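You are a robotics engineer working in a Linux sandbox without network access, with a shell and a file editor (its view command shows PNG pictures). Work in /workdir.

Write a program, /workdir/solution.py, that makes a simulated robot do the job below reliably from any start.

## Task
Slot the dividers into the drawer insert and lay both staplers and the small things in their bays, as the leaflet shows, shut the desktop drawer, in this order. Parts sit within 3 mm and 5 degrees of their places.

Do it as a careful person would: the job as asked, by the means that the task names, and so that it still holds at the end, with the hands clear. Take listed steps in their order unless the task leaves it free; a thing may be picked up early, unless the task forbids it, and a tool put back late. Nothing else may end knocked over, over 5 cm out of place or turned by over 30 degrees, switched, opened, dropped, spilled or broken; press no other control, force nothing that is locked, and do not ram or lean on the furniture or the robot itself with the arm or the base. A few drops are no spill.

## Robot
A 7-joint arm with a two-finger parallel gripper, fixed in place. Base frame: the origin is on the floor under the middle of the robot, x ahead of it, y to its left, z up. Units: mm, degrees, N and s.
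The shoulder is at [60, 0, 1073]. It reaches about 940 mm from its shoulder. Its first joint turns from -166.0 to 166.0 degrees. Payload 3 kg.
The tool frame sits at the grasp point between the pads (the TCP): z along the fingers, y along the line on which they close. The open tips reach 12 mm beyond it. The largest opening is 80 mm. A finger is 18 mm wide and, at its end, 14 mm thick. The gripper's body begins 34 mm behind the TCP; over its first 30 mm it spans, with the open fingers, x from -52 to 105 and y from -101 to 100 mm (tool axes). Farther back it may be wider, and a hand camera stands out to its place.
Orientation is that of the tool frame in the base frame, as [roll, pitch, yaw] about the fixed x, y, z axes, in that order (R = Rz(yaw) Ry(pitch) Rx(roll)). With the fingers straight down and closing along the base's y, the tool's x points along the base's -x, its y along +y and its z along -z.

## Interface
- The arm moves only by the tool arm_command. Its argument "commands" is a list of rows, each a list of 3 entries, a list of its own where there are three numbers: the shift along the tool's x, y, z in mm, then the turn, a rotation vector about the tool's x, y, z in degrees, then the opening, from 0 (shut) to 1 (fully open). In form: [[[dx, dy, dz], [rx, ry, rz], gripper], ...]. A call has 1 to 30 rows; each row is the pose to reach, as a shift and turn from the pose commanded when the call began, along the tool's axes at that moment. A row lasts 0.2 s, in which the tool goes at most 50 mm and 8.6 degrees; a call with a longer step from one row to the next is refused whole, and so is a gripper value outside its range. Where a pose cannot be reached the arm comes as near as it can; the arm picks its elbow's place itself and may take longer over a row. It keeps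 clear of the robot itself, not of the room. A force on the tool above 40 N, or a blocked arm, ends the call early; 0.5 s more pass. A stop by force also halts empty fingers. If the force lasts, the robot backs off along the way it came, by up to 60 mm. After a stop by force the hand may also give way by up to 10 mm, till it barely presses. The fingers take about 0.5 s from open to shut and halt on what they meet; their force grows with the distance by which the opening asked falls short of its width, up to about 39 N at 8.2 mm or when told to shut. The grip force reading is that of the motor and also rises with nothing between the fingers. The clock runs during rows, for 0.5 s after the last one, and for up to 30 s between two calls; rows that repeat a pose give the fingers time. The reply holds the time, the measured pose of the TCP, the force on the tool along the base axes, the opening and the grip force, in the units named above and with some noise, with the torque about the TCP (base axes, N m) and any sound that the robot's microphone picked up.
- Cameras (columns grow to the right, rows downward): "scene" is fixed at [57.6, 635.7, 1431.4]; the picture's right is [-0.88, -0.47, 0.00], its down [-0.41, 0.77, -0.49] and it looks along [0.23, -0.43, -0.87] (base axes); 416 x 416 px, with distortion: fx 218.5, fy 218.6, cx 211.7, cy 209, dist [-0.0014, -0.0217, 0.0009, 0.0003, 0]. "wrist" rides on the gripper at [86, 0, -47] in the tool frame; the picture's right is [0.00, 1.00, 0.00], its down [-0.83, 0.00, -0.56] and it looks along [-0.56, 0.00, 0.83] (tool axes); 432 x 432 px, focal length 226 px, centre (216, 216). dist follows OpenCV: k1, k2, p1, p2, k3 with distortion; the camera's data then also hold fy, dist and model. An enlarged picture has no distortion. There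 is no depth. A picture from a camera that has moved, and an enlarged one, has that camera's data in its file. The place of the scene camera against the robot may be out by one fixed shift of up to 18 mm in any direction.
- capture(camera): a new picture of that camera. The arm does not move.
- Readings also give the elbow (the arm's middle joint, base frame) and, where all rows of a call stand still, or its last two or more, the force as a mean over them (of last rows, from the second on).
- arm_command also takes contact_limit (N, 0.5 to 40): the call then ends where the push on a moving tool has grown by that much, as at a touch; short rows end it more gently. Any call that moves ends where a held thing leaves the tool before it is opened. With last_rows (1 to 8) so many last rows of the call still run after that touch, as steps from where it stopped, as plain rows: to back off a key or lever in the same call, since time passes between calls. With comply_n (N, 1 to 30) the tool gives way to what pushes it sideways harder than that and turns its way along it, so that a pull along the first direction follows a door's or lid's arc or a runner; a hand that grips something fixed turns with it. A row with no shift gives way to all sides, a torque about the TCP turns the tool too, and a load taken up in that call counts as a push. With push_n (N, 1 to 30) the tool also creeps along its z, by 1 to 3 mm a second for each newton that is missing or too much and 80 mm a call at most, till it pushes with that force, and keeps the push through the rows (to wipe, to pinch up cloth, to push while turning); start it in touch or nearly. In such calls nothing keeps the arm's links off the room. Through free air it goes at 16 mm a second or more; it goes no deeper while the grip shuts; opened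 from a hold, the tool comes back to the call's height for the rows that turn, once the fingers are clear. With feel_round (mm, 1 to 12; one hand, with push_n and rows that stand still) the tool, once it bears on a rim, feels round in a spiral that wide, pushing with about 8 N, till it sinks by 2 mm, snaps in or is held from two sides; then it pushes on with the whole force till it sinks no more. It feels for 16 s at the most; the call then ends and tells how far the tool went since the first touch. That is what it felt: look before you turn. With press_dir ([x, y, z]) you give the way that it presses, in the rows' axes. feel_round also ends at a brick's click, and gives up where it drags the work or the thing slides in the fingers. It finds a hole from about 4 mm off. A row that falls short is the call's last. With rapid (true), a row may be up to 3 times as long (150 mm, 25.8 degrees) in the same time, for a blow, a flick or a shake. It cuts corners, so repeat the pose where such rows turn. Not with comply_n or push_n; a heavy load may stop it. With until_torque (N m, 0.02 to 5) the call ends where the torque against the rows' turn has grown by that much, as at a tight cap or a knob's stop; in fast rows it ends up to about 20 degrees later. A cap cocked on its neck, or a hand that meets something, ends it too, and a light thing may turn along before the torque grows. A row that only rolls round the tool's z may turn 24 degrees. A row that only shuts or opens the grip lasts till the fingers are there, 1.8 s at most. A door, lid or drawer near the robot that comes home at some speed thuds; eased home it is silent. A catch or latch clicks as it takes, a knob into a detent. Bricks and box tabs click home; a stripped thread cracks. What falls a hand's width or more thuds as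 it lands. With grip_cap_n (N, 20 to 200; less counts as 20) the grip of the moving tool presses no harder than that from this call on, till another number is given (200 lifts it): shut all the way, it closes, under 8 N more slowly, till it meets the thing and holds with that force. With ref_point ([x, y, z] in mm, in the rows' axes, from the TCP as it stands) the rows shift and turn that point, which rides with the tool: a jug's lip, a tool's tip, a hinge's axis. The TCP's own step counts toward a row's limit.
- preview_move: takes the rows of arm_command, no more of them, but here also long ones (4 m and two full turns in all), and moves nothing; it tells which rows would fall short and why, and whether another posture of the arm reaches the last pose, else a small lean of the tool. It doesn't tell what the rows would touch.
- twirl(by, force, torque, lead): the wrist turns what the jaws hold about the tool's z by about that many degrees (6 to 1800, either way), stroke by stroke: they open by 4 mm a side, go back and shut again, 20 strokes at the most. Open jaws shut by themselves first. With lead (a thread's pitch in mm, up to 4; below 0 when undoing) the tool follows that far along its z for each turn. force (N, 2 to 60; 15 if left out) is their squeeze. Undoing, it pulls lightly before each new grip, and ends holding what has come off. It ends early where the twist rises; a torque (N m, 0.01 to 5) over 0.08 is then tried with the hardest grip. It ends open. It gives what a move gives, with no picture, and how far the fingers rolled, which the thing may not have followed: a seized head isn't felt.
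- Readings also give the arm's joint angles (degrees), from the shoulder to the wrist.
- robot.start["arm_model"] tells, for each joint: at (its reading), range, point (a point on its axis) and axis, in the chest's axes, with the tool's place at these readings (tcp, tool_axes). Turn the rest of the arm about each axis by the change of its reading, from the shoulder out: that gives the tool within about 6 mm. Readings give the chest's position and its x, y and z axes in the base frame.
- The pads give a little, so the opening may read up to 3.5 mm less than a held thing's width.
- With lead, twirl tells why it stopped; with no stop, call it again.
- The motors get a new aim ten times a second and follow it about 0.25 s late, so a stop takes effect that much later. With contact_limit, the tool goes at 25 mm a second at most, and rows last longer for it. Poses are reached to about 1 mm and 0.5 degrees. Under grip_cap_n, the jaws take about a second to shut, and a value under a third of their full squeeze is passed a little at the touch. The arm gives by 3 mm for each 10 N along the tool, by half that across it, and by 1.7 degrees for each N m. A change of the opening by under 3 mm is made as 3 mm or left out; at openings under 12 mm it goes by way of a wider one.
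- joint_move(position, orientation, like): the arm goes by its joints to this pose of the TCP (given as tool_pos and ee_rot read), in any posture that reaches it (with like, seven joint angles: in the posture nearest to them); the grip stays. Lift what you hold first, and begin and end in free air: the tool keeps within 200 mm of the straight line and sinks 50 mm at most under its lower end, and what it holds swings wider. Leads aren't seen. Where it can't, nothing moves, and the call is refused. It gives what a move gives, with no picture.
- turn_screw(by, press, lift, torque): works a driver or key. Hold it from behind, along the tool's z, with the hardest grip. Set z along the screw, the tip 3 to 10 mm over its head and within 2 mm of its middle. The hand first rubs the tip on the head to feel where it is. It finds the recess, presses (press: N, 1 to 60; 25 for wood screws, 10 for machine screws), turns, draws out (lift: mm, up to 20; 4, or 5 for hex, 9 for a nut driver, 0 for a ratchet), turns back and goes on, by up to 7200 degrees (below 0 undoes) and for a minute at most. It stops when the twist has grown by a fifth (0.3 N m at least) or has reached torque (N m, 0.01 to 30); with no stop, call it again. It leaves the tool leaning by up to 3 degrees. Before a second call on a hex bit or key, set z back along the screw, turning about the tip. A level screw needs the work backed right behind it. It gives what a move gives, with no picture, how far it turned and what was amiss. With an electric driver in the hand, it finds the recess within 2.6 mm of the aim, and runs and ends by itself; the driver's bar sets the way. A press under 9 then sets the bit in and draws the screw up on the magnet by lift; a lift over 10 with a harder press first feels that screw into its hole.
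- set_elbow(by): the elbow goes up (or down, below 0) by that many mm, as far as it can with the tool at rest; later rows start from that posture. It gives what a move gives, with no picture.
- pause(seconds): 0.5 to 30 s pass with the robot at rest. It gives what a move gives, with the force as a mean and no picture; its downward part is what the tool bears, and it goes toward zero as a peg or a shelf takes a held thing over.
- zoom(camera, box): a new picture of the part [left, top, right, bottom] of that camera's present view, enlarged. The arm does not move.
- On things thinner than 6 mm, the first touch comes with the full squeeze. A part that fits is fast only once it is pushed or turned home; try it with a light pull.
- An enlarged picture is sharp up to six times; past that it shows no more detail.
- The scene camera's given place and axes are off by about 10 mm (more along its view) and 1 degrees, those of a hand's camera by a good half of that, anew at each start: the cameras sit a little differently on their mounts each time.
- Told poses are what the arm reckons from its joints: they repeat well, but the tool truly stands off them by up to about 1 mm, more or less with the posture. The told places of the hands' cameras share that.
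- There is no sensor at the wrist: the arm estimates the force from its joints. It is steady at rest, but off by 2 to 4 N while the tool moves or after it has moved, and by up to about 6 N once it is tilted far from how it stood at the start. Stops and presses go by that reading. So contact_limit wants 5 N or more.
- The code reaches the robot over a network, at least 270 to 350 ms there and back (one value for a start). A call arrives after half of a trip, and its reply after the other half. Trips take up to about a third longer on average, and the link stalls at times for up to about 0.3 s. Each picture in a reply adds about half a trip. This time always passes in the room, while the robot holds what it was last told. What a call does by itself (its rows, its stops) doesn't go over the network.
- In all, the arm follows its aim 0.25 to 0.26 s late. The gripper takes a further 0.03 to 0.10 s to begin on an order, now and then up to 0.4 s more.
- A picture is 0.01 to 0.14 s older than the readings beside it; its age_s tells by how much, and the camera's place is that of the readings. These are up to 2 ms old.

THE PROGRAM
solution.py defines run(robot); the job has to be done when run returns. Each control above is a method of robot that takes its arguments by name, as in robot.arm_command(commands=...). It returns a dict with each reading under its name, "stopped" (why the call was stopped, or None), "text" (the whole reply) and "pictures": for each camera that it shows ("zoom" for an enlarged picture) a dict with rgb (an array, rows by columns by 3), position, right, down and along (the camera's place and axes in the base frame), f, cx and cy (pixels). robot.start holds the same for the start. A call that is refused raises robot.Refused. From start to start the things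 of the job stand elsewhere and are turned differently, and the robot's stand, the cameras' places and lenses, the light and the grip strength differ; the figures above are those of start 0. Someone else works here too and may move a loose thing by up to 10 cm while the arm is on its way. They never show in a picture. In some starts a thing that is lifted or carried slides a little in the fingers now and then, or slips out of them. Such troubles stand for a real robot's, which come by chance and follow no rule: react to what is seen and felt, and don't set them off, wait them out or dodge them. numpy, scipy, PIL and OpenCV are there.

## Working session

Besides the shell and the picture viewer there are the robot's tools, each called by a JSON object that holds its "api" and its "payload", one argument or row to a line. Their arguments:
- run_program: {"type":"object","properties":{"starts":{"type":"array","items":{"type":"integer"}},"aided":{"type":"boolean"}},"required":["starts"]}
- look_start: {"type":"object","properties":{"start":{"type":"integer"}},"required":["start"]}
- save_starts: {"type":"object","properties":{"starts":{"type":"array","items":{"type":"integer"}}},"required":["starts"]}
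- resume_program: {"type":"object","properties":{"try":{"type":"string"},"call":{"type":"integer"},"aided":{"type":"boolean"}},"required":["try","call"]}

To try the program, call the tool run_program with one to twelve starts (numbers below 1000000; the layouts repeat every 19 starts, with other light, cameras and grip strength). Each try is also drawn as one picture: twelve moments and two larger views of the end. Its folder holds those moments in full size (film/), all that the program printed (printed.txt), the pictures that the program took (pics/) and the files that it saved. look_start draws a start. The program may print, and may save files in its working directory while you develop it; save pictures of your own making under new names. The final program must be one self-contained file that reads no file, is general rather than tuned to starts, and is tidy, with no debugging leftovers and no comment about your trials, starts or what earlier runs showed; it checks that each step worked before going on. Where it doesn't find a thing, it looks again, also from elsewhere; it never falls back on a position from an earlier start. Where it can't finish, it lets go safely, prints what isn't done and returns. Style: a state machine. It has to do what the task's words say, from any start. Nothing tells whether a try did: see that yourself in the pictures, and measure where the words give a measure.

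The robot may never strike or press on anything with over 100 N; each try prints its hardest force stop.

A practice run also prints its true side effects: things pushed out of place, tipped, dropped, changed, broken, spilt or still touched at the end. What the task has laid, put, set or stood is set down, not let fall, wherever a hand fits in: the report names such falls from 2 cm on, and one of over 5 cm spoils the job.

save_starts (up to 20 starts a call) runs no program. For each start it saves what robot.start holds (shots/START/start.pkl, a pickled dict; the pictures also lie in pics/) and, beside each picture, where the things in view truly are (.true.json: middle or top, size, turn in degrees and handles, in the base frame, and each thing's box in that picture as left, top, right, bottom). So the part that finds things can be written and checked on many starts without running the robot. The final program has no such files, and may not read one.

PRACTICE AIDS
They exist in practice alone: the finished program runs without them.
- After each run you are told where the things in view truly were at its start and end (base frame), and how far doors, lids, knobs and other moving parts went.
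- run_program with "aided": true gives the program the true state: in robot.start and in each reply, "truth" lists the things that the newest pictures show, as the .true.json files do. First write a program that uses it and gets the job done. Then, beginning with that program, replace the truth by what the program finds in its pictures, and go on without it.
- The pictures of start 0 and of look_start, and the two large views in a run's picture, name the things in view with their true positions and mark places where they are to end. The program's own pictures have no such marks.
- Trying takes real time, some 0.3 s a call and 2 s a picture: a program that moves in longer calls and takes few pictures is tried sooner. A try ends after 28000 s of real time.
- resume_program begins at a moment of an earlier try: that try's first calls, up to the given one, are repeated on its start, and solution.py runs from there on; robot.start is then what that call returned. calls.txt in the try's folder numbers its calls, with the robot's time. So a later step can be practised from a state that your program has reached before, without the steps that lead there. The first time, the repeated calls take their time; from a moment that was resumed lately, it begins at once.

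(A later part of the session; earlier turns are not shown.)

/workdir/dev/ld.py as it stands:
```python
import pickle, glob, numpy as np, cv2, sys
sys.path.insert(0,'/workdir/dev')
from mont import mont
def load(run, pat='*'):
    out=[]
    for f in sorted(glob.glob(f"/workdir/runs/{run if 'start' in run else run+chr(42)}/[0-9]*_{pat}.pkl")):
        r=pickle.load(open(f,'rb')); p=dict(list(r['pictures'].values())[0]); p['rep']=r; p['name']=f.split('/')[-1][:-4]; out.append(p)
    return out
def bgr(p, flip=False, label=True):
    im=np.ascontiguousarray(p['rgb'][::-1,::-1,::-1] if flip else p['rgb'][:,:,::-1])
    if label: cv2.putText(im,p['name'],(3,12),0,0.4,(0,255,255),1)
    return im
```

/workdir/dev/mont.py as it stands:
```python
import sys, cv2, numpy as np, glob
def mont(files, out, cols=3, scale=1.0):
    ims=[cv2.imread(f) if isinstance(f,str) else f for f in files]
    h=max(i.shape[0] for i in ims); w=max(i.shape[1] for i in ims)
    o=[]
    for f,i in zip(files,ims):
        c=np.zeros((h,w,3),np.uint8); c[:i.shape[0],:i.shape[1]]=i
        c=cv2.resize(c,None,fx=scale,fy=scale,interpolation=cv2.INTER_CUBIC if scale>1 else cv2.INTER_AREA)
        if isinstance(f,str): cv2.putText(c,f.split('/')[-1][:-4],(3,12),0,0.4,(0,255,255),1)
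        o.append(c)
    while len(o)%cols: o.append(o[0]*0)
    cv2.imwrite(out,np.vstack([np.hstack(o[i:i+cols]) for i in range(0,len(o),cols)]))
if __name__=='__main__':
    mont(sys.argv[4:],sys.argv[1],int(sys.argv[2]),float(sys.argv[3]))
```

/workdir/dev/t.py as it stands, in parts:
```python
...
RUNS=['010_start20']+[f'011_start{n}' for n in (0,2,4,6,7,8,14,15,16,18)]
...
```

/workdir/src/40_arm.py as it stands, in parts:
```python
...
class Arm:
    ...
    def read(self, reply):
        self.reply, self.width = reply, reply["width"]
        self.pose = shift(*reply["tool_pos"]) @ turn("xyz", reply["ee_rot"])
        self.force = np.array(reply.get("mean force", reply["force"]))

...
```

```bash
cd /workdir && cat src/40_arm.py && cat dev/t.py dev/rec.py dev/mk.sh
```

```text
# ---------------------------------------------------------------------------------------
# Moving
# ---------------------------------------------------------------------------------------

SHOULDER = np.array([60.0, 0.0, 1073.0])
CAMERA = shift(86.2, 0, -46.5) @ turn("YZ", (-34.3, 90))


class Setback(Exception):
    """A step did not work out; the message says what was seen or felt."""


def azimuth(points):
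    return bearing(points - SHOULDER)


def spin_of(frames):
    """How far the hand is turned about its own axis from the middle of the last joint's range."""
    x, z = frames[..., :3, 0], frames[..., :3, 2]
    upright = x + x[..., 2:] / (1 - z[..., 2:]) * (z - UP)
    return wrap(bearing(-upright) - azimuth(frames[..., :3, 3]) - 40)


def lean_of(frame):
    return unit(np.cross(-UP, frame[:3, 2])) * angle_between(-UP, frame[:3, 2])


def within_reach(frames):
    """Whether the arm reaches these tool poses without coming near its own body."""
    z = frames[..., :3, 2]
    wrist = frames[..., :3, 3] - 207 * z - SHOULDER
    along = (wrist * z).sum(-1)
    across = np.sqrt(np.maximum((wrist ** 2).sum(-1) - along ** 2, 0))
    corners = apply(frames, [(106, 0, -60), (0, 103, -70), (0, -103, -70), (0, 0, -260)])
    clear = norm((corners - SHOULDER)[..., :2], axis=-1).min(-1) > 215
    return (np.hypot(along, across - 88) < 708) & clear & (abs(spin_of(frames)) < 160)


def route(start, goal, step, swing):
    """Poses along the straight line, turning the way that the last joint allows, eased at both ends."""
    first, last = (np.r_[f[:3, 3], lean_of(f), spin_of(f) + azimuth(f[:3, 3]) + 40] for f in (start, goal))
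    change = last - first
    count = max(1, math.ceil(max(norm(change[:3]) / step, (norm(change[3:6]) + abs(change[6])) / swing)))
    shares = np.r_[0.4, np.ones(count - 1), 0.45, 0.15] if count > 1 and step > 5 else np.ones(count)
    return [twist(row[:6]) @ down(row[6]) for row in first + np.outer(np.cumsum(shares) / shares.sum(), change)]


class Arm:
    """Drives the robot by absolute poses; aim is the pose that it was last told."""

    def __init__(self, robot):
        self.robot, self.lens = robot, Lens()
        self.read(robot.start)
        self.aim, self.opening, self.landings, self.held_width = self.pose, self.width, 1, 0.0

    def read(self, reply):
        self.reply, self.width = reply, reply["width"]
        self.pose = shift(*reply["tool_pos"]) @ turn("xyz", reply["ee_rot"])
        self.force = np.array(reply.get("mean force", reply["force"]))

    def send(self, poses, **options):
        steps = inv(self.aim) @ np.array(poses)
        rows = [[step[:3, 3].round(3).tolist(), rotvec(step).round(4).tolist(), self.opening / 80]
                for step in steps]
        self.read(self.robot.arm_command(commands=rows, **options))
        self.aim = poses[-1]

    def move(self, goal, step=40.0, swing=8.0, settle=0, touch=None, bearing_on=False):
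        """Go to goal. With touch (N), stop at a contact and tell whether there was one."""
        start = self.aim
        turning = norm(rotvec(inv(start) @ goal)) > 0.2
        poses = route(start, goal if turning else pose(start[:3, :3], goal[:3, 3]), step, swing)
        poses += poses[-1:] * settle
        for chunk in np.array_split(poses, math.ceil(len(poses) / 22)):
            self.send(chunk, **({"contact_limit": touch} if touch else {}))
            if self.reply["stopped"] or "out of reach" in self.reply["text"]:
                return self.stopped(start, turning, touch)
            self.check_hold()
        if not touch and not bearing_on:
            error = inv(self.aim) @ self.pose
            self.landings = 1 if norm(error[:3, 3]) > 2 else min(self.landings + 1, 8)
            self.aim = self.aim @ twist(np.r_[error[:3, 3], rotvec(error) * turning] / self.landings)
        return False

    def stopped(self, start, turning, touch):
        reason, self.landings = self.reply["stopped"] or "out of reach", 0
        if touch and "as much as was asked" in reason:
            way = unit(self.aim[:3, 3] - start[:3, 3])
            reached = start[:3, 3] + way * (way @ (self.pose[:3, 3] - start[:3, 3]))
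            self.aim = pose((self.pose if turning else start)[:3, :3], reached)
            self.check_hold()
            return True
        self.aim = self.pose
        self.check_hold()
        raise Setback(f"the arm stopped: {reason}")

    def check_hold(self):
        if self.width < 0.4 * self.held_width:
            self.held_width = 0.0
            raise Setback("it left the fingers")

    def set_fingers(self, opening):
        self.opening, self.held_width = float(np.clip(opening, 0, 80)), 0.0
        self.send([self.aim] * 2)

    def view(self, target=None, radius=0.0):
        """A picture of the wrist camera; enlarged to the given ball if there is one."""
        if target is None:
            picture = self.robot.capture(camera="wrist")["pictures"]["wrist"]
        else:
            local = apply(inv(self.pose @ CAMERA @ self.lens.mount), target)
            half = int(np.clip(226 * radius / local[2], 36, 215))
            left, top = (np.clip(216 + 226 * local[:2] / local[2], half, 432 - half) - half).astype(int).tolist()
            frame = [left, top, left + 2 * half, top + 2 * half]
            picture = self.robot.zoom(camera="wrist", box=frame)["pictures"]["zoom"]
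        hand = hand_boxes(self.width)[:-1] + np.diag([1.0, 0.5, 1.0, 0.0])
        return View(picture, self.lens, self.pose @ hand)


import sys, glob, pickle, time; sys.path.insert(0,'/workdir/dev')
from ld import *
for _f in sorted(glob.glob('/workdir/src/[1-9]*.py')): exec(compile(open(_f).read(), _f, 'exec'))
np.set_printoptions(suppress=True, linewidth=200, precision=2)
RUNS=['010_start20']+[f'011_start{n}' for n in (0,2,4,6,7,8,14,15,16,18)]
def truth(rep):
    t = rep['truth']; t = t if isinstance(t, list) else t['things']
    T = {}
    for x in t:
        n = x['name']; T[n+'2' if n in T else n] = x
    return T
def tool_of(p):
    l=p['rep']['last']; return shift(*l['tool_pos'])@turn('xyz',l['ee_rot'])
def V(p,lens):
    l=p['rep']['last']; hb=hand_boxes(l['width'])[:-1].copy()
    for i in range(3): hb[:,i,i]+=2
    v=View(p,lens,tool_of(p)@hb); v.p=p; v.tool=tool_of(p); return v
def xyy(T): return np.r_[T[:3,3], bearing(T[:3,0])]
def draw(v, sets, im=None, g=1.0):
    im=np.ascontiguousarray((255*(v.p['rgb'][:,:,::-1]/255)**g).astype(np.uint8)) if im is None else im
    for E,c in sets:
        for e in E:
            P=e[0]+np.linspace(0,1,12)[:,None]*(e[1]-e[0]); L=apply(inv(v.camera),P); q=v.pixels(L[L[:,2]>6])
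            if len(q)>1: cv2.polylines(im,[np.round(np.clip(q,-9e3,9e3)*16).astype(np.int32)],False,c,1,cv2.LINE_AA,4)
    return np.ascontiguousarray(im[::-1,::-1])
BE=np.array([(a,b) for a in CUBE for b in CUBE if abs(a-b).sum()==2 and (b-a).sum()>0])
def wires(boxes): return np.concatenate([apply(b,BE) for b in boxes])
try: CAL=pickle.load(open('/workdir/tmp/cal.pkl','rb'))
except Exception: CAL={}
def ortho(v,T,x0,x1,y0,y1,s=0.25,g=1.0,grid=10):
    xs=np.arange(x0,x1,s); ys=np.arange(y1,y0,-s)
    X=np.stack(list(np.meshgrid(xs,ys))+[np.zeros((len(ys),len(xs)))],-1)
    uv=v.project(apply(T,X.reshape(-1,3))).astype(np.float32).reshape(len(ys),len(xs),2)
    im=cv2.remap(np.ascontiguousarray(v.p['rgb'][:,:,::-1]),uv[...,0],uv[...,1],cv2.INTER_CUBIC)
    im=(255*(im/255)**g).astype(np.uint8)
    if grid:
        for x in np.arange(math.ceil(x0/grid)*grid,x1,grid):
            for y in np.arange(math.ceil(y0/grid)*grid,y1,grid):
                cv2.circle(im,(int(round((x-x0)/s)),int(round((y1-y)/s))),1,(0,0,255) if x==0 or y==0 else (0,255,0),-1)
    return im
def lens_of(r):
    k=[x for x in RUNS if x.split('_')[1]==r.split('_')[1]][0]
    m,T=CAL[k]; lens=Lens(m.copy()); v=V(load(k,'survey')[0],lens)
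    P=apply(T,DRAWER_PATTERN[1][1]); P=P[v.shows(P)]
    w=np.array([np.median(sample(v.rgb[...,i],v.project(P))) for i in range(3)]); lens.gains=w.mean()/w
    return lens,T
NAMES=dict(red='red stapler',blue='blue stapler',orange='orange tape roll',green='green staple remover',yellow='yellow staple refill')
def tpose(t): return shift(*t['centre'][:2],sum(t['foot_top_z'])/2)@turn('z',t['yaw'])
def calls(run):
    out=[]; f=open(glob.glob(f'/workdir/runs/{run}/calls.pkl')[0],'rb')
    while True:
        try: out.append(pickle.load(f))
        except Exception: return out
def pic(C,n):
    rep=dict(C[n][2]); p=dict(list(rep['pictures'].values())[-1]); p['rgb']=cv2.imdecode(p['rgb'],1)
    rep['last']=[c[2] for c in C[:n+1] if 'tool_pos' in c[2]][-1]; p['rep']=rep; p['name']=str(n); return p

# ---- dev harness ----
import pickle as _pk, sys as _sys, time as _time
np.set_printoptions(suppress=True, linewidth=200, precision=1)
def truth(rep):
    t = rep['truth']; t = t if isinstance(t, list) else t['things']
    T = {}
    for x in t:
        n = x['name']; T[n+'2' if n in T else n] = x
    return T
class Rec:
    def __init__(s, robot):
        s.r = robot; s.start = robot.start; s.Refused = robot.Refused; s.n = 0; s.pic = 0; s.clock = 0
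        s.f = open('calls.pkl', 'wb'); s.dump('start', {}, robot.start)
        _sys.stdout = open('log.txt', 'w', buffering=1)
    def dump(s, name, kw, rep):
        rep = dict(rep)
        rep['pictures'] = {k: dict(p, rgb=cv2.imencode('.png', p['rgb'], [cv2.IMWRITE_PNG_COMPRESSION, 1])[1]) for k, p in rep.get('pictures', {}).items()}
        _pk.dump((name, kw, rep), s.f); s.f.flush()
    def __getattr__(s, name):
        def call(**kw):
            rep = getattr(s.r, name)(**kw); s.n += 1; s.dump(name, kw, rep); s.last = rep; s.clock = rep.get('clock', s.clock)
            if name == 'arm_command':
                for l in rep['text'].split('\n'):
                    if l.split(':')[0] not in ('clock','tool_pos','ee_rot','force','mean force','wrist_torque','width','grasp_force','joint angles','elbow','chest position','chest axes','stops so far',"joints allow a turn about the tool's z of") and 'as much as was asked' not in l: print('  >>', s.n, l[:100])
            return rep
        return call

#!/bin/sh
cd /workdir; cat src/[1-4]*.py dev/rec.py dev/$1.py > solution.py; python3 -m py_compile solution.py
```

```bash
cd /workdir && cat dev/exp_full.py; echo ------; cat dev/exp1.py
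```

```text
SH = np.array([60,0,1073.])
def stretch(p, R):
    d = p - 207*R[:,2] - SH; ax = d@R[:,2]
    return math.hypot(ax, math.sqrt(d@d-ax*ax)-88)
def azim(p): return math.degrees(math.atan2(p[1], p[0]-60))
def lean(p, R):
    ax = hd(azim(p)-90)
    for l in range(0,40,2):
        Q = Rot.from_rotvec(ax*l, degrees=True).as_matrix()@R
        if stretch(p,Q) < 708: return Q, l
    return Q, l

def run(robot):
    import sys; sys.stdout = open('log.txt','w',buffering=1)
    a = Arm(robot)
    T = truth(robot.start)
    dr = T['desktop drawer']
    u = -np.array(dr['axis']); u /= np.linalg.norm(u); yaw = math.degrees(math.atan2(u[1], u[0]))
    c = (np.array(dr['centre']) + 51.3*u + np.array(dr['handles'][0]) + 141.3*u)/2; c[2] = 0; D = rot('z', yaw-90)
    W = lambda x,y,z: c + D@np.array([x,y,z]); F = lambda p: D.T@(p-c)
    def show(r, *names):
        for k,v in truth(r).items():
            if k in names: print('   TRUE', k, np.round(F(np.array(v['centre'])),1), wrap(v.get('yaw',0)-yaw+90), v.get('tilt'), v.get('foot_top_z'), v.get('now',''))
    def inhand(tag, name):
        v = truth(a.cap(tag+'_'+name.replace(' ','-'))).get(name)
        if v: print('   HAND', tag, name, np.round(a.R.T@(np.array(v['centre'])-a.p),1), v['tilt'], a.w, a.last['clock'])
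    def cam_at(pos, h, pitch):
        R = down(h, pitch); p = pos - R@CAM_T
        while stretch(p, R) > 705: p = p - 10*hd(azim(p))
        a.move(p, R, g=80, hold=2)
    def look(t, h, pitch, dist):
        R = down(h, pitch); cam_at(t - rot('z',h)@rot('y',-(pitch+30))@np.array([0,0,-dist]), h, pitch)
    def insert_views(tag):
        cam_at(W(0,-45,1000), yaw, -15); a.cap(tag)
        for x in (-75,75):
            for y in (-50,50): a.zoom(W(x,y,780), 90, tag+'z')
    def fresh(name, p0):
        for i in range(3):
            t = truth(a.cap('pre_'+name.replace(' ','-'))).get(name)
            return t is None or np.linalg.norm(np.array(t['centre'])-p0) < 2.5, t
    az = azim(c)+np.random.default_rng(int(a.p[0]*10)).uniform(-12,12)
    a.move(SH+hd(az)*450+Z*130, down(az,-8), hold=2); a.cap('survey')
    cam_at(W(0,110,1130), yaw, 18); a.cap('leaf'); a.zoom(W(150,440,830), 130, 'leafz')
    cam_at(W(0,0,1000), yaw, 0)
    for box in ([55,275,145,365],[287,275,377,365]): a.save(robot.zoom(camera='wrist', box=box), 'fingz')
    for dh, x, y in ((-90,-110,0),(90,110,0),(170,0,70)):
        cam_at(W(x,y,1000), yaw+dh, -8); a.cap('cal')
        for x in (-75,75): a.zoom(W(x,0,780), 120, 'calz')
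    insert_views('ins')
    for name, x in (('plain divider',-72),('plain divider2',-2),('notched divider',70),('short divider',71.5)):
        if x == -72:
            for dh in (0,-50,50):
                look(W(-280,-55,770), yaw+10+dh, -5, 270); a.cap('rack'); a.zoom(W(-280,-55,770), 150, 'rackz')
        t = T[name]; short = name.startswith('short')
        pitch = 0 if short else -15; dz = 2 if short else -4; off = 0 if short else 14
        for k in range(3):
            p = np.array(t['centre']); p0 = p.copy(); h = t['yaw']+90
            p[2] = 784+dz; p -= off*hd(h)
            while stretch(p, down(h,pitch)) > 708: pitch += 2
            R = down(h, pitch)
            a.move([*p[:2], 900], R, g=20)
            a.move(p+Z*40, R, hold=1)
            ok, t = fresh(name, p0)
            if ok: break
            print('MOVED', name, t)
        a.move(p, R, step=10); e = (a.p-p)@hd(h); ez = a.p[2]-p[2]
        a.grip(0); inhand('grip', name); print('pitch', pitch)
        a.move(p+Z*25, R, step=8)
        a.move([*p[:2], 900], R); inhand('lift', name)
        H = yaw-90 if short else yaw; uu = hd(H); tilt = 1 if short else 3
        R = down(H, pitch+tilt)
        def P(s, z, tl): return W(x,0,z) + uu*s + rot('z',H)@rot('y',-tl)@np.array([e-off,0,36+dz+ez])
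        z1 = 796.5 if short else 791.5
        s0 = 2.5 if short else -4.5; a.move(P(s0,868,tilt), R); inhand('over', name)
        a.move(P(s0,z1+10,tilt), R, step=25); inhand('hover', name); a.move(P(2.5,z1+10,tilt), R, step=25)
        a.move(P(2.5,z1,tilt), R, step=4, free=False)
        a.move(P(-1.2,z1,tilt), R, step=2, free=False)
        a.move(P(-1.2,z1-7,tilt), R, step=2, hold=2, free=False); a.log('down', F)
        R = down(H, pitch)
        a.move(P(0,z1-10,0), R, step=2, turn=1.5, free=False)
        a.move(P(0,775.5 if short else 762,0), R, step=3, hold=2, contact_limit=8); a.log('seat', F)
        a.grip(12)
        a.move([*a.ap[:2],900], R, step=25)
        show(a.cap('done'), name, 'drawer insert')
    insert_views('div')
    for name, x, y, tz in (('red stapler',-108.5,0,37),('blue stapler',-37,0,37),('orange tape roll',107.5,-47.5,21),('green staple remover',34,47.5,25),('yellow staple refill',34,-47.5,24)):
        key = name.split()[0]
        look(W(340,-10,760), yaw-15, -8, 380); t = truth(a.cap('board')).get(name, T[name])
        for k in range(3):
            p = np.array(t['centre']); p0 = p.copy()
            for dh in (-50,50):
                look(p, azim(p)+dh, 0, 230); a.zoom(p, 105 if 'stapler' in name else 60, 'th_'+key)
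            pitch = {'green':10,'yellow':-15,'orange':-15}.get(key, 0)
            h = azim(p) if key == 'orange' else t['yaw']+90+(180 if 'stapler' in name else 0); H = yaw
            if key == 'yellow' and abs(wrap(h-azim(p))) > 90: h += 180
            if abs(wrap(h-azim(p)-45)) > 150: h += 180; H += 180; pitch = -20 if key == 'green' else pitch
            p[2] += tz - t['size'][2]/2
            R, l = lean(p, down(h, pitch)); print(name, 'lean', l, 'h', wrap(h-azim(p)))
            if key == 'orange': pitch = min(pitch+l, 0)
            a.move([*p[:2], 900], R, g=t['size'][0]+16)
            a.move(p+Z*55, R, hold=1)
            ok, t2 = fresh(name, p0)
            if ok: break
            t = t2; print('MOVED', name, t)
        a.move(p, R, step=5, contact_limit=8)
        a.grip(0); inhand('grip', name)
        a.move([*p[:2], 910], R, step=25); inhand('lift', name)
        R = down(H, pitch)
        a.move(W(x,y,910), R); inhand('over', name)
        a.move(W(x,y,805+tz), R, step=25); inhand('hover', name)
        a.move(W(x,y,{'orange':812,'yellow':794}.get(key,763+tz)), R, step=4, contact_limit=7); a.log('set', F); inhand('set', name)
        a.grip({'yellow':37.3,'green':31,'orange':51}.get(key,35.3)); a.log('open', F)
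        if a.last['grasp_force'] > 3: a.grip(a.w+3); a.log('open', F)
        a.move(a.ap+Z*25, R, step=6, free=False)
        a.move([*a.ap[:2],900], R, step=25)
        show(a.cap('done'), name, 'drawer insert')
    insert_views('full')
    R = down(yaw, 15)
    a.move(W(0,-200,900), R, g=0); a.cap('handle')
    a.move(W(0,-200,803), R, step=25)
    a.move(W(0,-150,803), R, step=4, contact_limit=5); a.log('touch', F); show(a.cap('push'), 'desktop drawer')
    for y in (-80,0,40,56):
        a.move(W(0,y,803), R, step=4, contact_limit=25, hold=2); a.log('push', F); show(a.cap('push'), 'desktop drawer')
        if a.last['stopped']: break
    a.move(a.ap-u*20, R); a.move(a.ap+Z*100, R)
    cam_at(W(0,0,1050), yaw, -10); show(a.cap('shut'), 'desktop drawer')
------
def run(robot):
    robot = Rec(robot); a = Arm(robot)
    T = truth(robot.start); dr = T['desktop drawer']
    u = -unit(np.array(dr['axis'])); yaw = bearing(u)
    c = (np.array(dr['centre']) + 51.3*u + np.array(dr['handles'][0]) + 141.3*u)/2
    D = shift(*c[:2]) @ turn('z', yaw-90)
    var = int(round(robot.start['tool_pos'][0])) % 3
    RK = shift(*((np.array(T['plain divider']['centre'])+T['notched divider']['centre'])/2)[:2]) @ turn('z', T['plain divider']['yaw'])
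    def look(t, h, pitch, dist=230):
        f = shift(*t) @ down(h, pitch+30) @ shift(z=-dist); f = shift(*f[:3,3]) @ down(h, pitch) @ shift(*-CAMERA[:3,3])
        while not within_reach(f): f = shift(*(-10*unit(f[:3,3]-SHOULDER)*(1,1,0))) @ f
        a.move(f, settle=1)
    def state(name, tag, F=D):
        a.view(); t = truth(robot.last).get(name)
        if t is None: print(tag, 'not in view'); return
        print(tag, robot.n, 'TRUE', apply(inv(F), t['centre']), 'yaw', t['yaw'], 'tilt', t['tilt'], t['foot_top_z'], 'inhand', apply(inv(a.pose), t['centre']), 'w', a.width, 'F', a.force, 'tcp', apply(inv(F), a.pose[:3,3]))
        return np.array(t['centre'])
    def three(p):
        a.opening = 80
        for dh, pitch in ((-55,0),(0,-25),(55,0)):
            look(p, azimuth(p)+dh, pitch); a.view(p, 120)
        print('three', robot.n)
    def pick(name):
        t = T[name]; f = shift(*t['centre'][:2], 780) @ down(t['yaw']+90); a.opening = 20
        a.move(shift(z=120) @ f); a.move(f, 20); a.set_fingers(0); a.held_width = a.width; a.move(shift(z=20) @ f, 8); a.move(shift(z=70) @ f)
    def scoop(low, alpha, slope, opening, depth=12):
        # low: frame at the lower edge, x along the divider, -y toward the upper edge
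        edge = apply(low @ turn('x', -alpha), (0, -36, 0))
        R = low @ turn('x', 90-slope) @ down(0); R[:3,3] = 0
        if abs(spin_of(shift(*edge) @ R)) > 90: R = R @ turn('z', 180)
        n = (low @ turn('x', -slope))[:3, 2]; z = R[:3, 2]
        S = shift(*(edge + (depth-12)*z + (opening/2-2)*n)) @ R
        F = shift(*(apply(low @ turn('x', -slope), (0, -36, 2)) + (depth-12)*z)) @ R
        a.opening = opening
        back = shift(*(-25*z - 4*n)) @ S
        a.move(shift(z=60) @ back)
        a.move(back); print('touch', a.move(S, 5, touch=8)); state(name, 'S')
        a.set_fingers(0); state(name, 'closed')
        a.move(shift(z=25) @ a.aim, 8); state(name, f'SCOOP {alpha} {slope} lifted')
    name = 'plain divider'
    a.move(shift(*(SHOULDER + apply(turn('z', azimuth(c)), (450,0,50)))) @ down(azimuth(c), -8))
    print({k:v for k,v in robot.preview_move(commands=[[[0,0,10],[0,0,0],0.3]]).items() if k!='truth'}); pick(name)
    for slope in ():
        low = RK @ shift(-32, 0, 749) @ turn('z', -90)
        f = low @ turn('x', -65) @ shift(0, -34, 2) @ turn('x', 90) @ down(180)
        a.move(shift(z=50) @ f); a.move(shift(z=-6) @ f, 5, touch=6); a.set_fingers(24); a.move(shift(z=70) @ a.aim, 15)
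        p = state(name, 'leaning', RK)
        if slope == 65: three(p)
        x = apply(inv(RK), p)[0]
        scoop(RK @ shift(x+13.8, 0, 748) @ turn('z', -90), 34, slope, 4/math.cos(math.radians(slope-34))+12*math.tan(math.radians(slope-34))+6, 12)
        if a.width < 2: break
    f = D @ shift(0, 0, 797) @ turn('z', -60) @ turn('x', 15) @ down(180)
    a.move(shift(z=40) @ a.aim); a.move(shift(z=80) @ f); a.move(shift(z=-8) @ f, 5, touch=6); a.set_fingers(50); a.move(shift(z=80) @ a.aim, 15)
    p = state(name, 'flat')
    f = shift(*p[:2], 779) @ down(yaw); a.opening = 4
    a.move(shift(z=20) @ f); a.move(shift(z=-5) @ f, 2, touch=6, settle=2); state(name, 'pressed')
    a.move(shift(z=-1) @ a.aim, 2, settle=2, bearing_on=True); state(name, 'pressed')
    a.move(shift(*(20*D[:3,0])) @ a.aim @ turn('z', -10), 4, 3, settle=2, bearing_on=True); state(name, 'dragged')
    a.move(shift(z=40) @ a.aim); p = state(name, 'after')
    f = shift(*p[:2], 775) @ down(yaw+38); a.opening = 50
    a.move(shift(z=30) @ f); a.move(shift(z=-4) @ f, 2, touch=5, settle=2); state(name, 'desk')
    a.move(shift(z=1) @ a.aim, 2, settle=2, bearing_on=True); a.set_fingers(0); state(name, 'width grip')
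    a.move(shift(z=110) @ a.aim)
    for slope in (50, 60):
        if slope == 50:
            f = D @ shift(0, 101, 856) @ down(180)
            a.move(shift(z=30) @ f); state(name, 'over'); a.move(shift(z=-4) @ f, 2, touch=5, settle=2); a.set_fingers(46)
        else:
            a.move(shift(z=-25) @ shift(*(-8*u)) @ a.aim, 2, touch=5); a.set_fingers(24); a.move(shift(*(-6*u - 12*UP)) @ a.aim, 3); a.move(shift(*(-30*u)) @ a.aim)
        a.move(shift(z=40) @ a.aim, 15); p = state(name, 'station')
        scoop(D @ shift(0, apply(inv(D), p)[1]+18, 844), 0, slope, 26 if slope == 50 else 36)
    a.move(D @ shift(0, 140, 900) @ down(180)); state(name, 'upright')
    a.move(shift(z=-35) @ a.aim, 3, touch=5); a.set_fingers(20); a.move(shift(z=50) @ a.aim, 10); state(name, 'free standing')
```

View /workdir/start0/pics/000_scene.png

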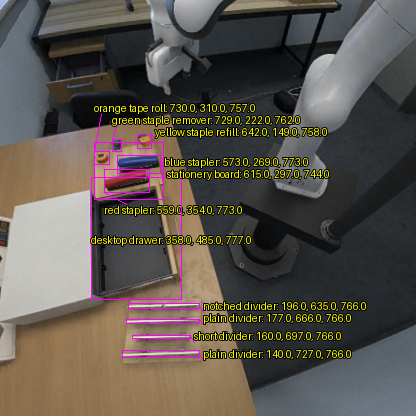

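```bash
cd /workdir && ls runs | head -80; ls runs/011_start0 | head -30; ls runs/011_start0 | wc -l; cat dev/ld.py; cat runs/011_start0/log.txt | head -120
```

```text
002_start1
003_start3
004_start1
005_start13
006_start1
007_start1
008_start1
009_start1
010_start20
011_start0
011_start14
011_start15
011_start16
011_start18
011_start2
011_start4
011_start6
011_start7
011_start8
012_start0
012_start14
012_start15
012_start16
012_start2
012_start4
013_start18
013_start6
013_start8
014_start18
014_start6
015_start18
015_start6
016_start6
016_start7
017_start7
018_start7
000_survey.pkl
001_leaf.pkl
002_leafz.pkl
003_fingz.pkl
004_fingz.pkl
005_cal.pkl
006_calz.pkl
007_calz.pkl
008_cal.pkl
009_calz.pkl
010_calz.pkl
011_cal.pkl
012_calz.pkl
013_calz.pkl
014_ins.pkl
015_insz.pkl
016_insz.pkl
017_insz.pkl
018_insz.pkl
019_rack.pkl
020_rackz.pkl
021_rack.pkl
022_rackz.pkl
023_rack.pkl
024_rackz.pkl
025_pre_plain-divider.pkl
026_grip_plain-divider.pkl
027_lift_plain-divider.pkl
028_over_plain-divider.pkl
029_hover_plain-divider.pkl
123
import pickle, glob, numpy as np, cv2, sys
sys.path.insert(0,'/workdir/dev')
from mont import mont
def load(run, pat='*'):
    out=[]
    for f in sorted(glob.glob(f"/workdir/runs/{run if 'start' in run else run+chr(42)}/[0-9]*_{pat}.pkl")):
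        r=pickle.load(open(f,'rb')); p=dict(list(r['pictures'].values())[0]); p['rep']=r; p['name']=f.split('/')[-1][:-4]; out.append(p)
    return out
def bgr(p, flip=False, label=True):
    im=np.ascontiguousarray(p['rgb'][::-1,::-1,::-1] if flip else p['rgb'][:,:,::-1])
    if label: cv2.putText(im,p['name'],(3,12),0,0.4,(0,255,255),1)
    return im
   HAND grip plain divider [-17.9  -1.1   9.7] 0 4.0 62.5
pitch -15
   HAND lift plain divider [-18.3  -0.3   9.5] 0 4.0 66.7
   HAND over plain divider [-17.2   0.9   9.4] 3 4.0 69.8
   HAND hover plain divider [-17.7  -0.9   9.7] 3 4.0 72.0
down t 78.2 p [-72.  -17.4 815.7] F [ 0.4  2.7 -0.2] [-0.26  0.16  0.  ] w 4.0 39.1
seat t 82.0 p [-71.8 -14.4 794.7] F [1.5 2.7 1.5] [-0.28  0.18  0.08] w 4.0 38.9
   TRUE plain divider [-71.4   0.6 781. ] 0.0 0 [763.0, 799.0] 
   TRUE drawer insert [  0.   -0.1 776. ] 0.0 0 [759.0, 793.0] 
   HAND grip plain divider2 [-18.9  -0.6   9.7] 0 4.0 94.0
pitch -15
   HAND lift plain divider2 [-18.2  -0.1   9.4] 0 4.0 98.2
   HAND over plain divider2 [-17.6   0.    9.6] 3 4.0 101.3
   HAND hover plain divider2 [-17.8  -0.7  10.2] 3 4.0 103.5
down t 109.5 p [ -1.8 -18.1 815.7] F [0.6 4.1 0.7] [-0.35  0.03  0.04] w 4.0 39.1
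seat t 113.5 p [ -2.5 -14.9 795.3] F [-0.5  2.7  2. ] [-0.37 -0.14  0.09] w 4.0 38.9
   TRUE plain divider2 [ -2.1  -0.8 781. ] 0.0 0 [763.0, 799.0] 
   TRUE drawer insert [ -0.7  -0.8 776. ] 0.0 0 [759.0, 793.0] 
   HAND grip notched divider [-17.4  -1.2  10.6] 0 3.8 125.8
pitch -15
   HAND lift notched divider [-17.6  -0.3  11. ] 0 3.8 130.0
   HAND over notched divider [-17.   -0.3  10.6] 3 3.8 133.2
   HAND hover notched divider [-17.4   0.2  10.5] 3 3.8 135.5
down t 141.5 p [ 70.4 -17.4 816.2] F [1.2 3.3 0.7] [-0.3   0.08  0.07] w 3.8 39.0
seat t 145.3 p [ 70.  -14.3 795.8] F [-0.2  2.3  4.3] [0.08 0.01 0.22] w 3.8 39.3
   TRUE notched divider [ 70.   -0.8 781. ] 0.0 0 [763.0, 799.0] 
   TRUE drawer insert [  0.7  -0.8 776. ] 0.0 0 [759.0, 793.0] 
   HAND grip short divider [-0.9 -0.7 20.3] 0 3.5 158.3
pitch 0
  >> heard: thud
  >> stopped in row 5: the held thing left the tool; the commanded pose is now the measured one
   HAND lift short divider [ -1.9  23.1 140.5] 56 0.0 162.5
   HAND over short divider [386.9 -33.7 141.8] 56 0.0 166.3
   HAND hover short divider [386.1 -32.3  80.4] 56 0.0 168.5
down t 174.6 p [ 69.7   0.4 827.7] F [-2.1  2.   0.8] [-0.22 -0.11  0.06] w 0.0 30.1
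seat t 177.7 p [ 71.2  -0.1 813.4] F [ 1.4  2.4 -1. ] [-0.28  0.18  0.14] w 0.0 30.5
   TRUE short divider [-312.5  -34.1  760. ] -14.0 56 [748.0, 771.0] 
   TRUE drawer insert [  0.7  -0.8 776. ] 0.0 0 [759.0, 793.0] 
red stapler lean 0 h 9.64739248433716
   HAND grip red stapler [ 0.7 -0.9 10.8] 0 33.2 209.1
   HAND lift red stapler [ 0.4 -0.4 10.7] 0 33.2 211.9
   HAND over red stapler [ 0.7 -0.5 10.8] 0 33.2 215.4
   HAND hover red stapler [ 0.1  0.1 10.2] 0 33.2 217.6
set t 221.1 p [-108.4    0.4  799.9] F [-0.8  1.5 -1.9] [-0.4  -0.18  0.09] w 33.2 39.3
   HAND set red stapler [-0.2 -0.2  9.9] 0 33.2 221.1
open t 223.3 p [-108.5    0.4  800.6] F [-0.7  2.2 -0.7] [-0.49 -0.22  0.1 ] w 35.5 0.0
   TRUE red stapler [-108.2    0.6  788. ] -180.0 0 [763.0, 814.0] 
   TRUE drawer insert [  0.7  -0.8 776. ] 0.0 0 [759.0, 793.0] 
blue stapler lean 0 h -165.6710099293665
   HAND grip blue stapler [-0.3 -0.  11.2] 0 33.2 252.5
   HAND lift blue stapler [ 0.1  0.3 11.2] 0 33.2 255.3
   HAND over blue stapler [ 1.8 -0.1 11. ] 0 33.2 262.5
   HAND hover blue stapler [ 1.7 -0.9 10.3] 0 33.2 264.8
set t 268.2 p [-37.4   0.2 799.8] F [ 0.5  3.3 -1.5] [-0.45  0.06  0.01] w 33.2 38.8
   HAND set blue stapler [ 1.8 -0.7 10.8] 0 33.2 268.2
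open t 270.4 p [-37.2   0.6 800.1] F [-0.1  3.5 -0.7] [-0.43 -0.02  0.02] w 34.8 0.1
   TRUE blue stapler [-36.8  -1.5 788. ] -180.0 0 [763.0, 814.0] 
   TRUE drawer insert [  0.7  -0.8 776. ] 0.0 0 [759.0, 793.0] 
orange tape roll lean 2 h 0.0
   HAND grip orange tape roll [-1.9 -0.7 10.2] 0 43.9 297.0
   HAND lift orange tape roll [-1.6 -0.4 11. ] 0 43.9 299.9
   HAND over orange tape roll [-1.5 -0.6 11.6] 0 43.8 303.1
   HAND hover orange tape roll [-1.9 -0.1 10.4] 0 43.8 305.5
  >> stopped in row 4: the force on the tool changed by as much as was asked; the commanded pose now lies on the ro
set t 307.9 p [107.6 -47.8 813.1] F [-0.1  1.7  1.1] [-0.3  -0.06  0.15] w 43.8 38.3
   HAND set orange tape roll [-2.   0.1 10.9] 0 43.8 307.9
open t 309.8 p [107.7 -47.7 813.2] F [0.5 2.1 0.6] [-0.37 -0.01  0.1 ] w 50.8 0.1
   TRUE orange tape roll [108.2 -47.5 772. ] 22.0 0 [763.0, 782.0] 
   TRUE drawer insert [  0.   -0.1 776. ] 0.0 0 [759.0, 793.0] 
green staple remover lean 0 h 112.64216523484015
   HAND grip green staple remover [1.6 0.6 7.1] 11 27.8 335.9
   HAND lift green staple remover [1.6 0.8 7. ] 11 27.8 338.8
   HAND over green staple remover [ 1.3 -0.6  6.7] 11 27.8 342.8
   HAND hover green staple remover [ 1.6 -0.6  6.8] 11 27.8 345.2
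  >> stopped in row 11: the force on the tool changed by as much as was asked; the commanded pose now lies on the r
set t 348.9 p [ 33.5  48.1 792.5] F [-2.4  1.1  0.8] [-0.16 -0.26 -0.08] w 27.8 39.4
   HAND set green staple remover [ 1.5 -0.4  7.4] 11 27.8 348.9
open t 350.6 p [ 33.6  48.  792.4] F [-2.5  1.8 -0. ] [-0.17 -0.33 -0.08] w 31.0 0.0
   TRUE green staple remover [ 34.6  48.7 780. ] 0.0 0 [763.0, 798.0] 
   TRUE drawer insert [  0.   -0.1 776. ] 0.0 0 [759.0, 793.0] 
yellow staple refill lean 0 h -44.36007567295678
   HAND grip yellow staple refill [-2.5 -0.4 13.2] 11 34.6 378.9
   HAND lift yellow staple refill [-2.8 -0.2 13.6] 11 34.6 381.7
   HAND over yellow staple refill [-2.5 -0.1 13.3] 11 34.6 385.5
   HAND hover yellow staple refill [-2.6 -0.3 13.8] 11 34.6 388.0
set t 391.0 p [ 33.7 -47.2 793.9] F [-0.9  1.8  2.3] [-0.25 -0.16  0.12] w 34.6 38.9
   HAND set yellow staple refill [-2.6 -0.2 13.7] 11 34.6 391.0
open t 392.6 p [ 33.9 -46.9 794.7] F [-0.7  2.6  3.8] [-0.32 -0.15  0.04] w 37.0 0.0
   TRUE yellow staple refill [ 33.9 -49.6 774. ] -179.0 0 [763.0, 785.0] 
   TRUE drawer insert [  0.   -0.1 776. ] 0.0 0 [759.0, 793.0] 
  >> stopped in row 13: the force on the tool changed by as much as was asked; the commanded pose now lies on the r
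touch t 410.0 p [   0.1 -154.2  802.5] F [-0.4  0.5 -1.7] [-0.13 -0.01 -0.21] w 0.0 30.2
   TRUE desktop drawer [  0. -51. 777.] 45.0 None None 199.5
push t 415.5 p [  0.  -83.3 801.2] F [-2.1 -5.5 -4.4] [-0.29 -0.32 -0.14] w 0.0 31.0
   TRUE desktop drawer [  0.   19.7 777. ] 45.0 None None 129.1
push t 421.1 p [  0.   -4.  801.3] F [-2.6 -5.7 -2.1] [-0.37 -0.41 -0.2 ] w 0.0 30.1
   TRUE desktop drawer [  0.   98.9 777. ] 45.0 None None 49.9
push t 424.8 p [  0.2  36.8 801.3] F [-2.  -6.3 -1.5] [-0.39 -0.43 -0.21] w 0.0 30.2
   TRUE desktop drawer [  0.  139.9 777. ] 45.0 None None 9.1
  >> heard: thud
push t 427.3 p [ -0.4  46.9 799. ] F [ -0.7 -24.2  -0.6] [-0.23 -0.36 -0.03] w 0.0 30.5
   TRUE desktop drawer [  0.  148.4 777. ] 45.0 None None -0.0
   TRUE desktop drawer [  0.  148.4 777. ] 45.0 None None 0.0
```

```bash
cd /workdir && cat > tmp/a1.py <<'E'
exec(open('/workdir/dev/t.py').read())
ims=[]
for r in RUNS[:3]:
    ims+=[bgr(load(r,'survey')[0],True)]+[bgr(p,True) for p in load(r,'rackz')]
mont(ims,'/workdir/tmp/m.png',4,1.0)
E
python3 tmp/a1.py
```

```text
(no output)
```

View /workdir/tmp/m.png

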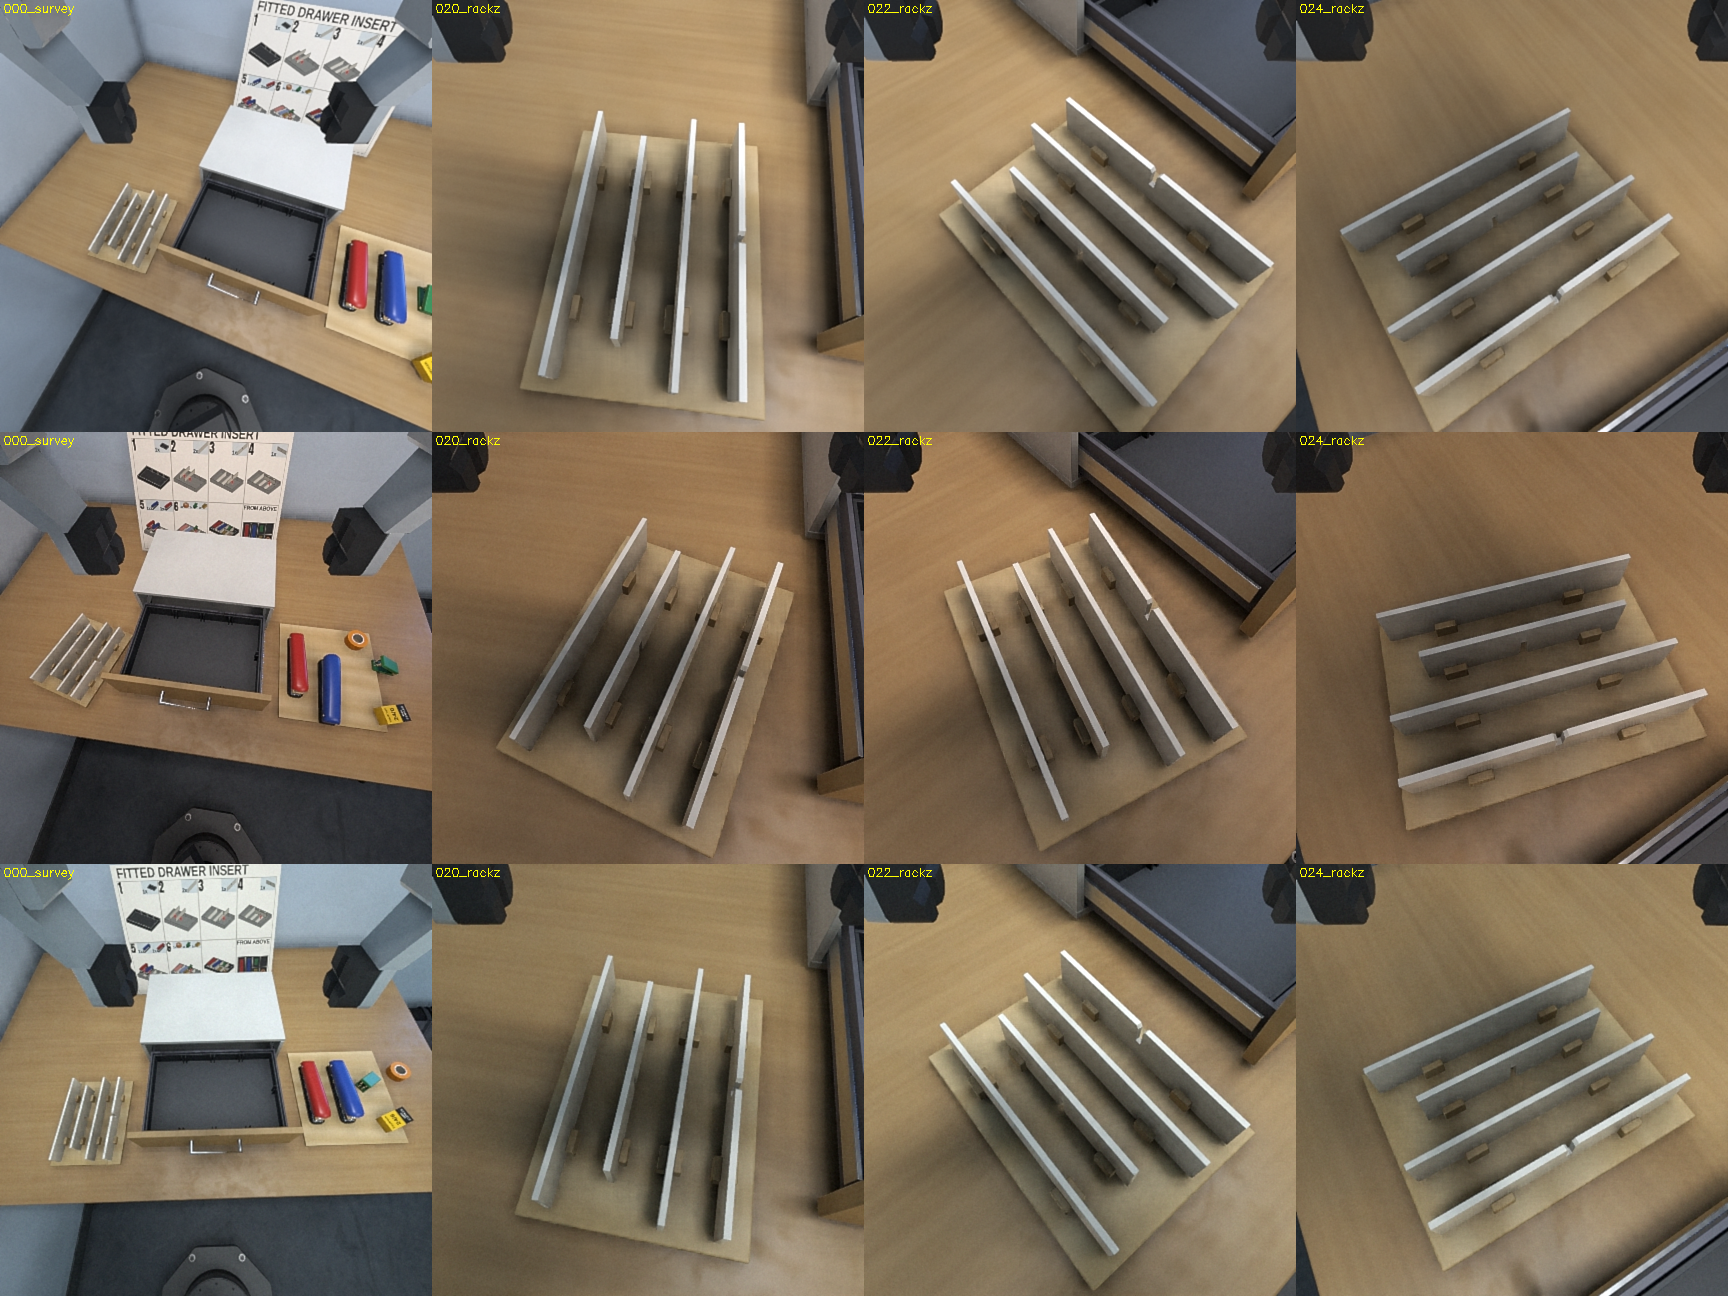

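```bash
cd /workdir && cat dev/slips.py; grep -H MOVED runs/*/log.txt | cut -c1-200; for d in runs/01[012]*; do grep -A8 "left the tool" $d/log.txt | grep -E "TRUE" | grep -v insert | sed "s|^|$d |"; done
```

```text
import sys,glob,re,numpy as np
for f in sorted(glob.glob(f'/workdir/runs/{sys.argv[1]}*/log.txt')):
    print('==',f.split('/')[-2]); H={}
    for l in open(f):
        m=re.match(r'\s+HAND (\w+) (.*) \[(.*)\] (\S+) (\S+) (\S+)',l)
        if m: H.setdefault(m[2],[]).append((m[1],np.array(m[3].split(),float),m[4],float(m[5]),m[6]))
        if l.startswith('MOVED'): print(re.sub(r"\{'name.*?'centre':|'size.*?\], ",'',l)[:100].strip())
        if ('>>' in l and 'changed by as much' not in l) or l.startswith('OFF'): print(l.strip()[:90],'| after',prev[:45].strip())
        elif 'HAND' in l or 'TRUE' in l: prev=l
    for k,v in H.items():
        if max(np.linalg.norm(x[1]-v[0][1]) for x in v)>2.2 or v[0][3]<1: print('  ',k,' | '.join(f'{x[0]} {np.round(x[1]).astype(int)} t{x[2]} w{x[3]}' for x in v[:4]))
runs/012_start15/log.txt:MOVED blue stapler {'name': 'blue stapler', 'centre': [796.0, 436.0, 765.0], 'size': [36.0, 152.0, 51.0], 'yaw': 43.0, 'tilt': 0, 'foot_top_z': [740.0, 791.0]}
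runs/012_start2/log.txt:MOVED orange tape roll {'name': 'orange tape roll', 'centre': [634.0, -546.0, 749.0], 'size': [48.0, 48.0, 19.0], 'yaw': -114.0, 'tilt': 0, 'foot_top_z': [740.0, 759.0]}
runs/011_start0    TRUE short divider [-312.5  -34.1  760. ] -14.0 56 [748.0, 771.0] 
runs/011_start14    TRUE green staple remover [318.2  -9.3 762. ] 154.0 90 [748.0, 776.0] 
runs/011_start15    TRUE short divider [-263.8   22.5  762. ] 52.0 90 [760.0, 764.0] 
runs/011_start15    TRUE blue stapler [258.1 145.5 765. ] 88.0 0 [740.0, 791.0] 
runs/011_start2    TRUE notched divider [-181.   -57.3  746. ] -180.0 99 [740.0, 753.0] 
runs/011_start2    TRUE yellow staple refill [ 33.  -47.3 774. ] -180.0 0 [763.0, 785.0] 
runs/011_start4    TRUE green staple remover [375.5  27.4 765. ] -158.0 0 [748.0, 783.0] 
runs/011_start4    TRUE yellow staple refill [ 33.2 -48.9 774. ] 1.0 0 [763.0, 785.0] grep: runs/010_start20/log.txt: No such file or directory
```

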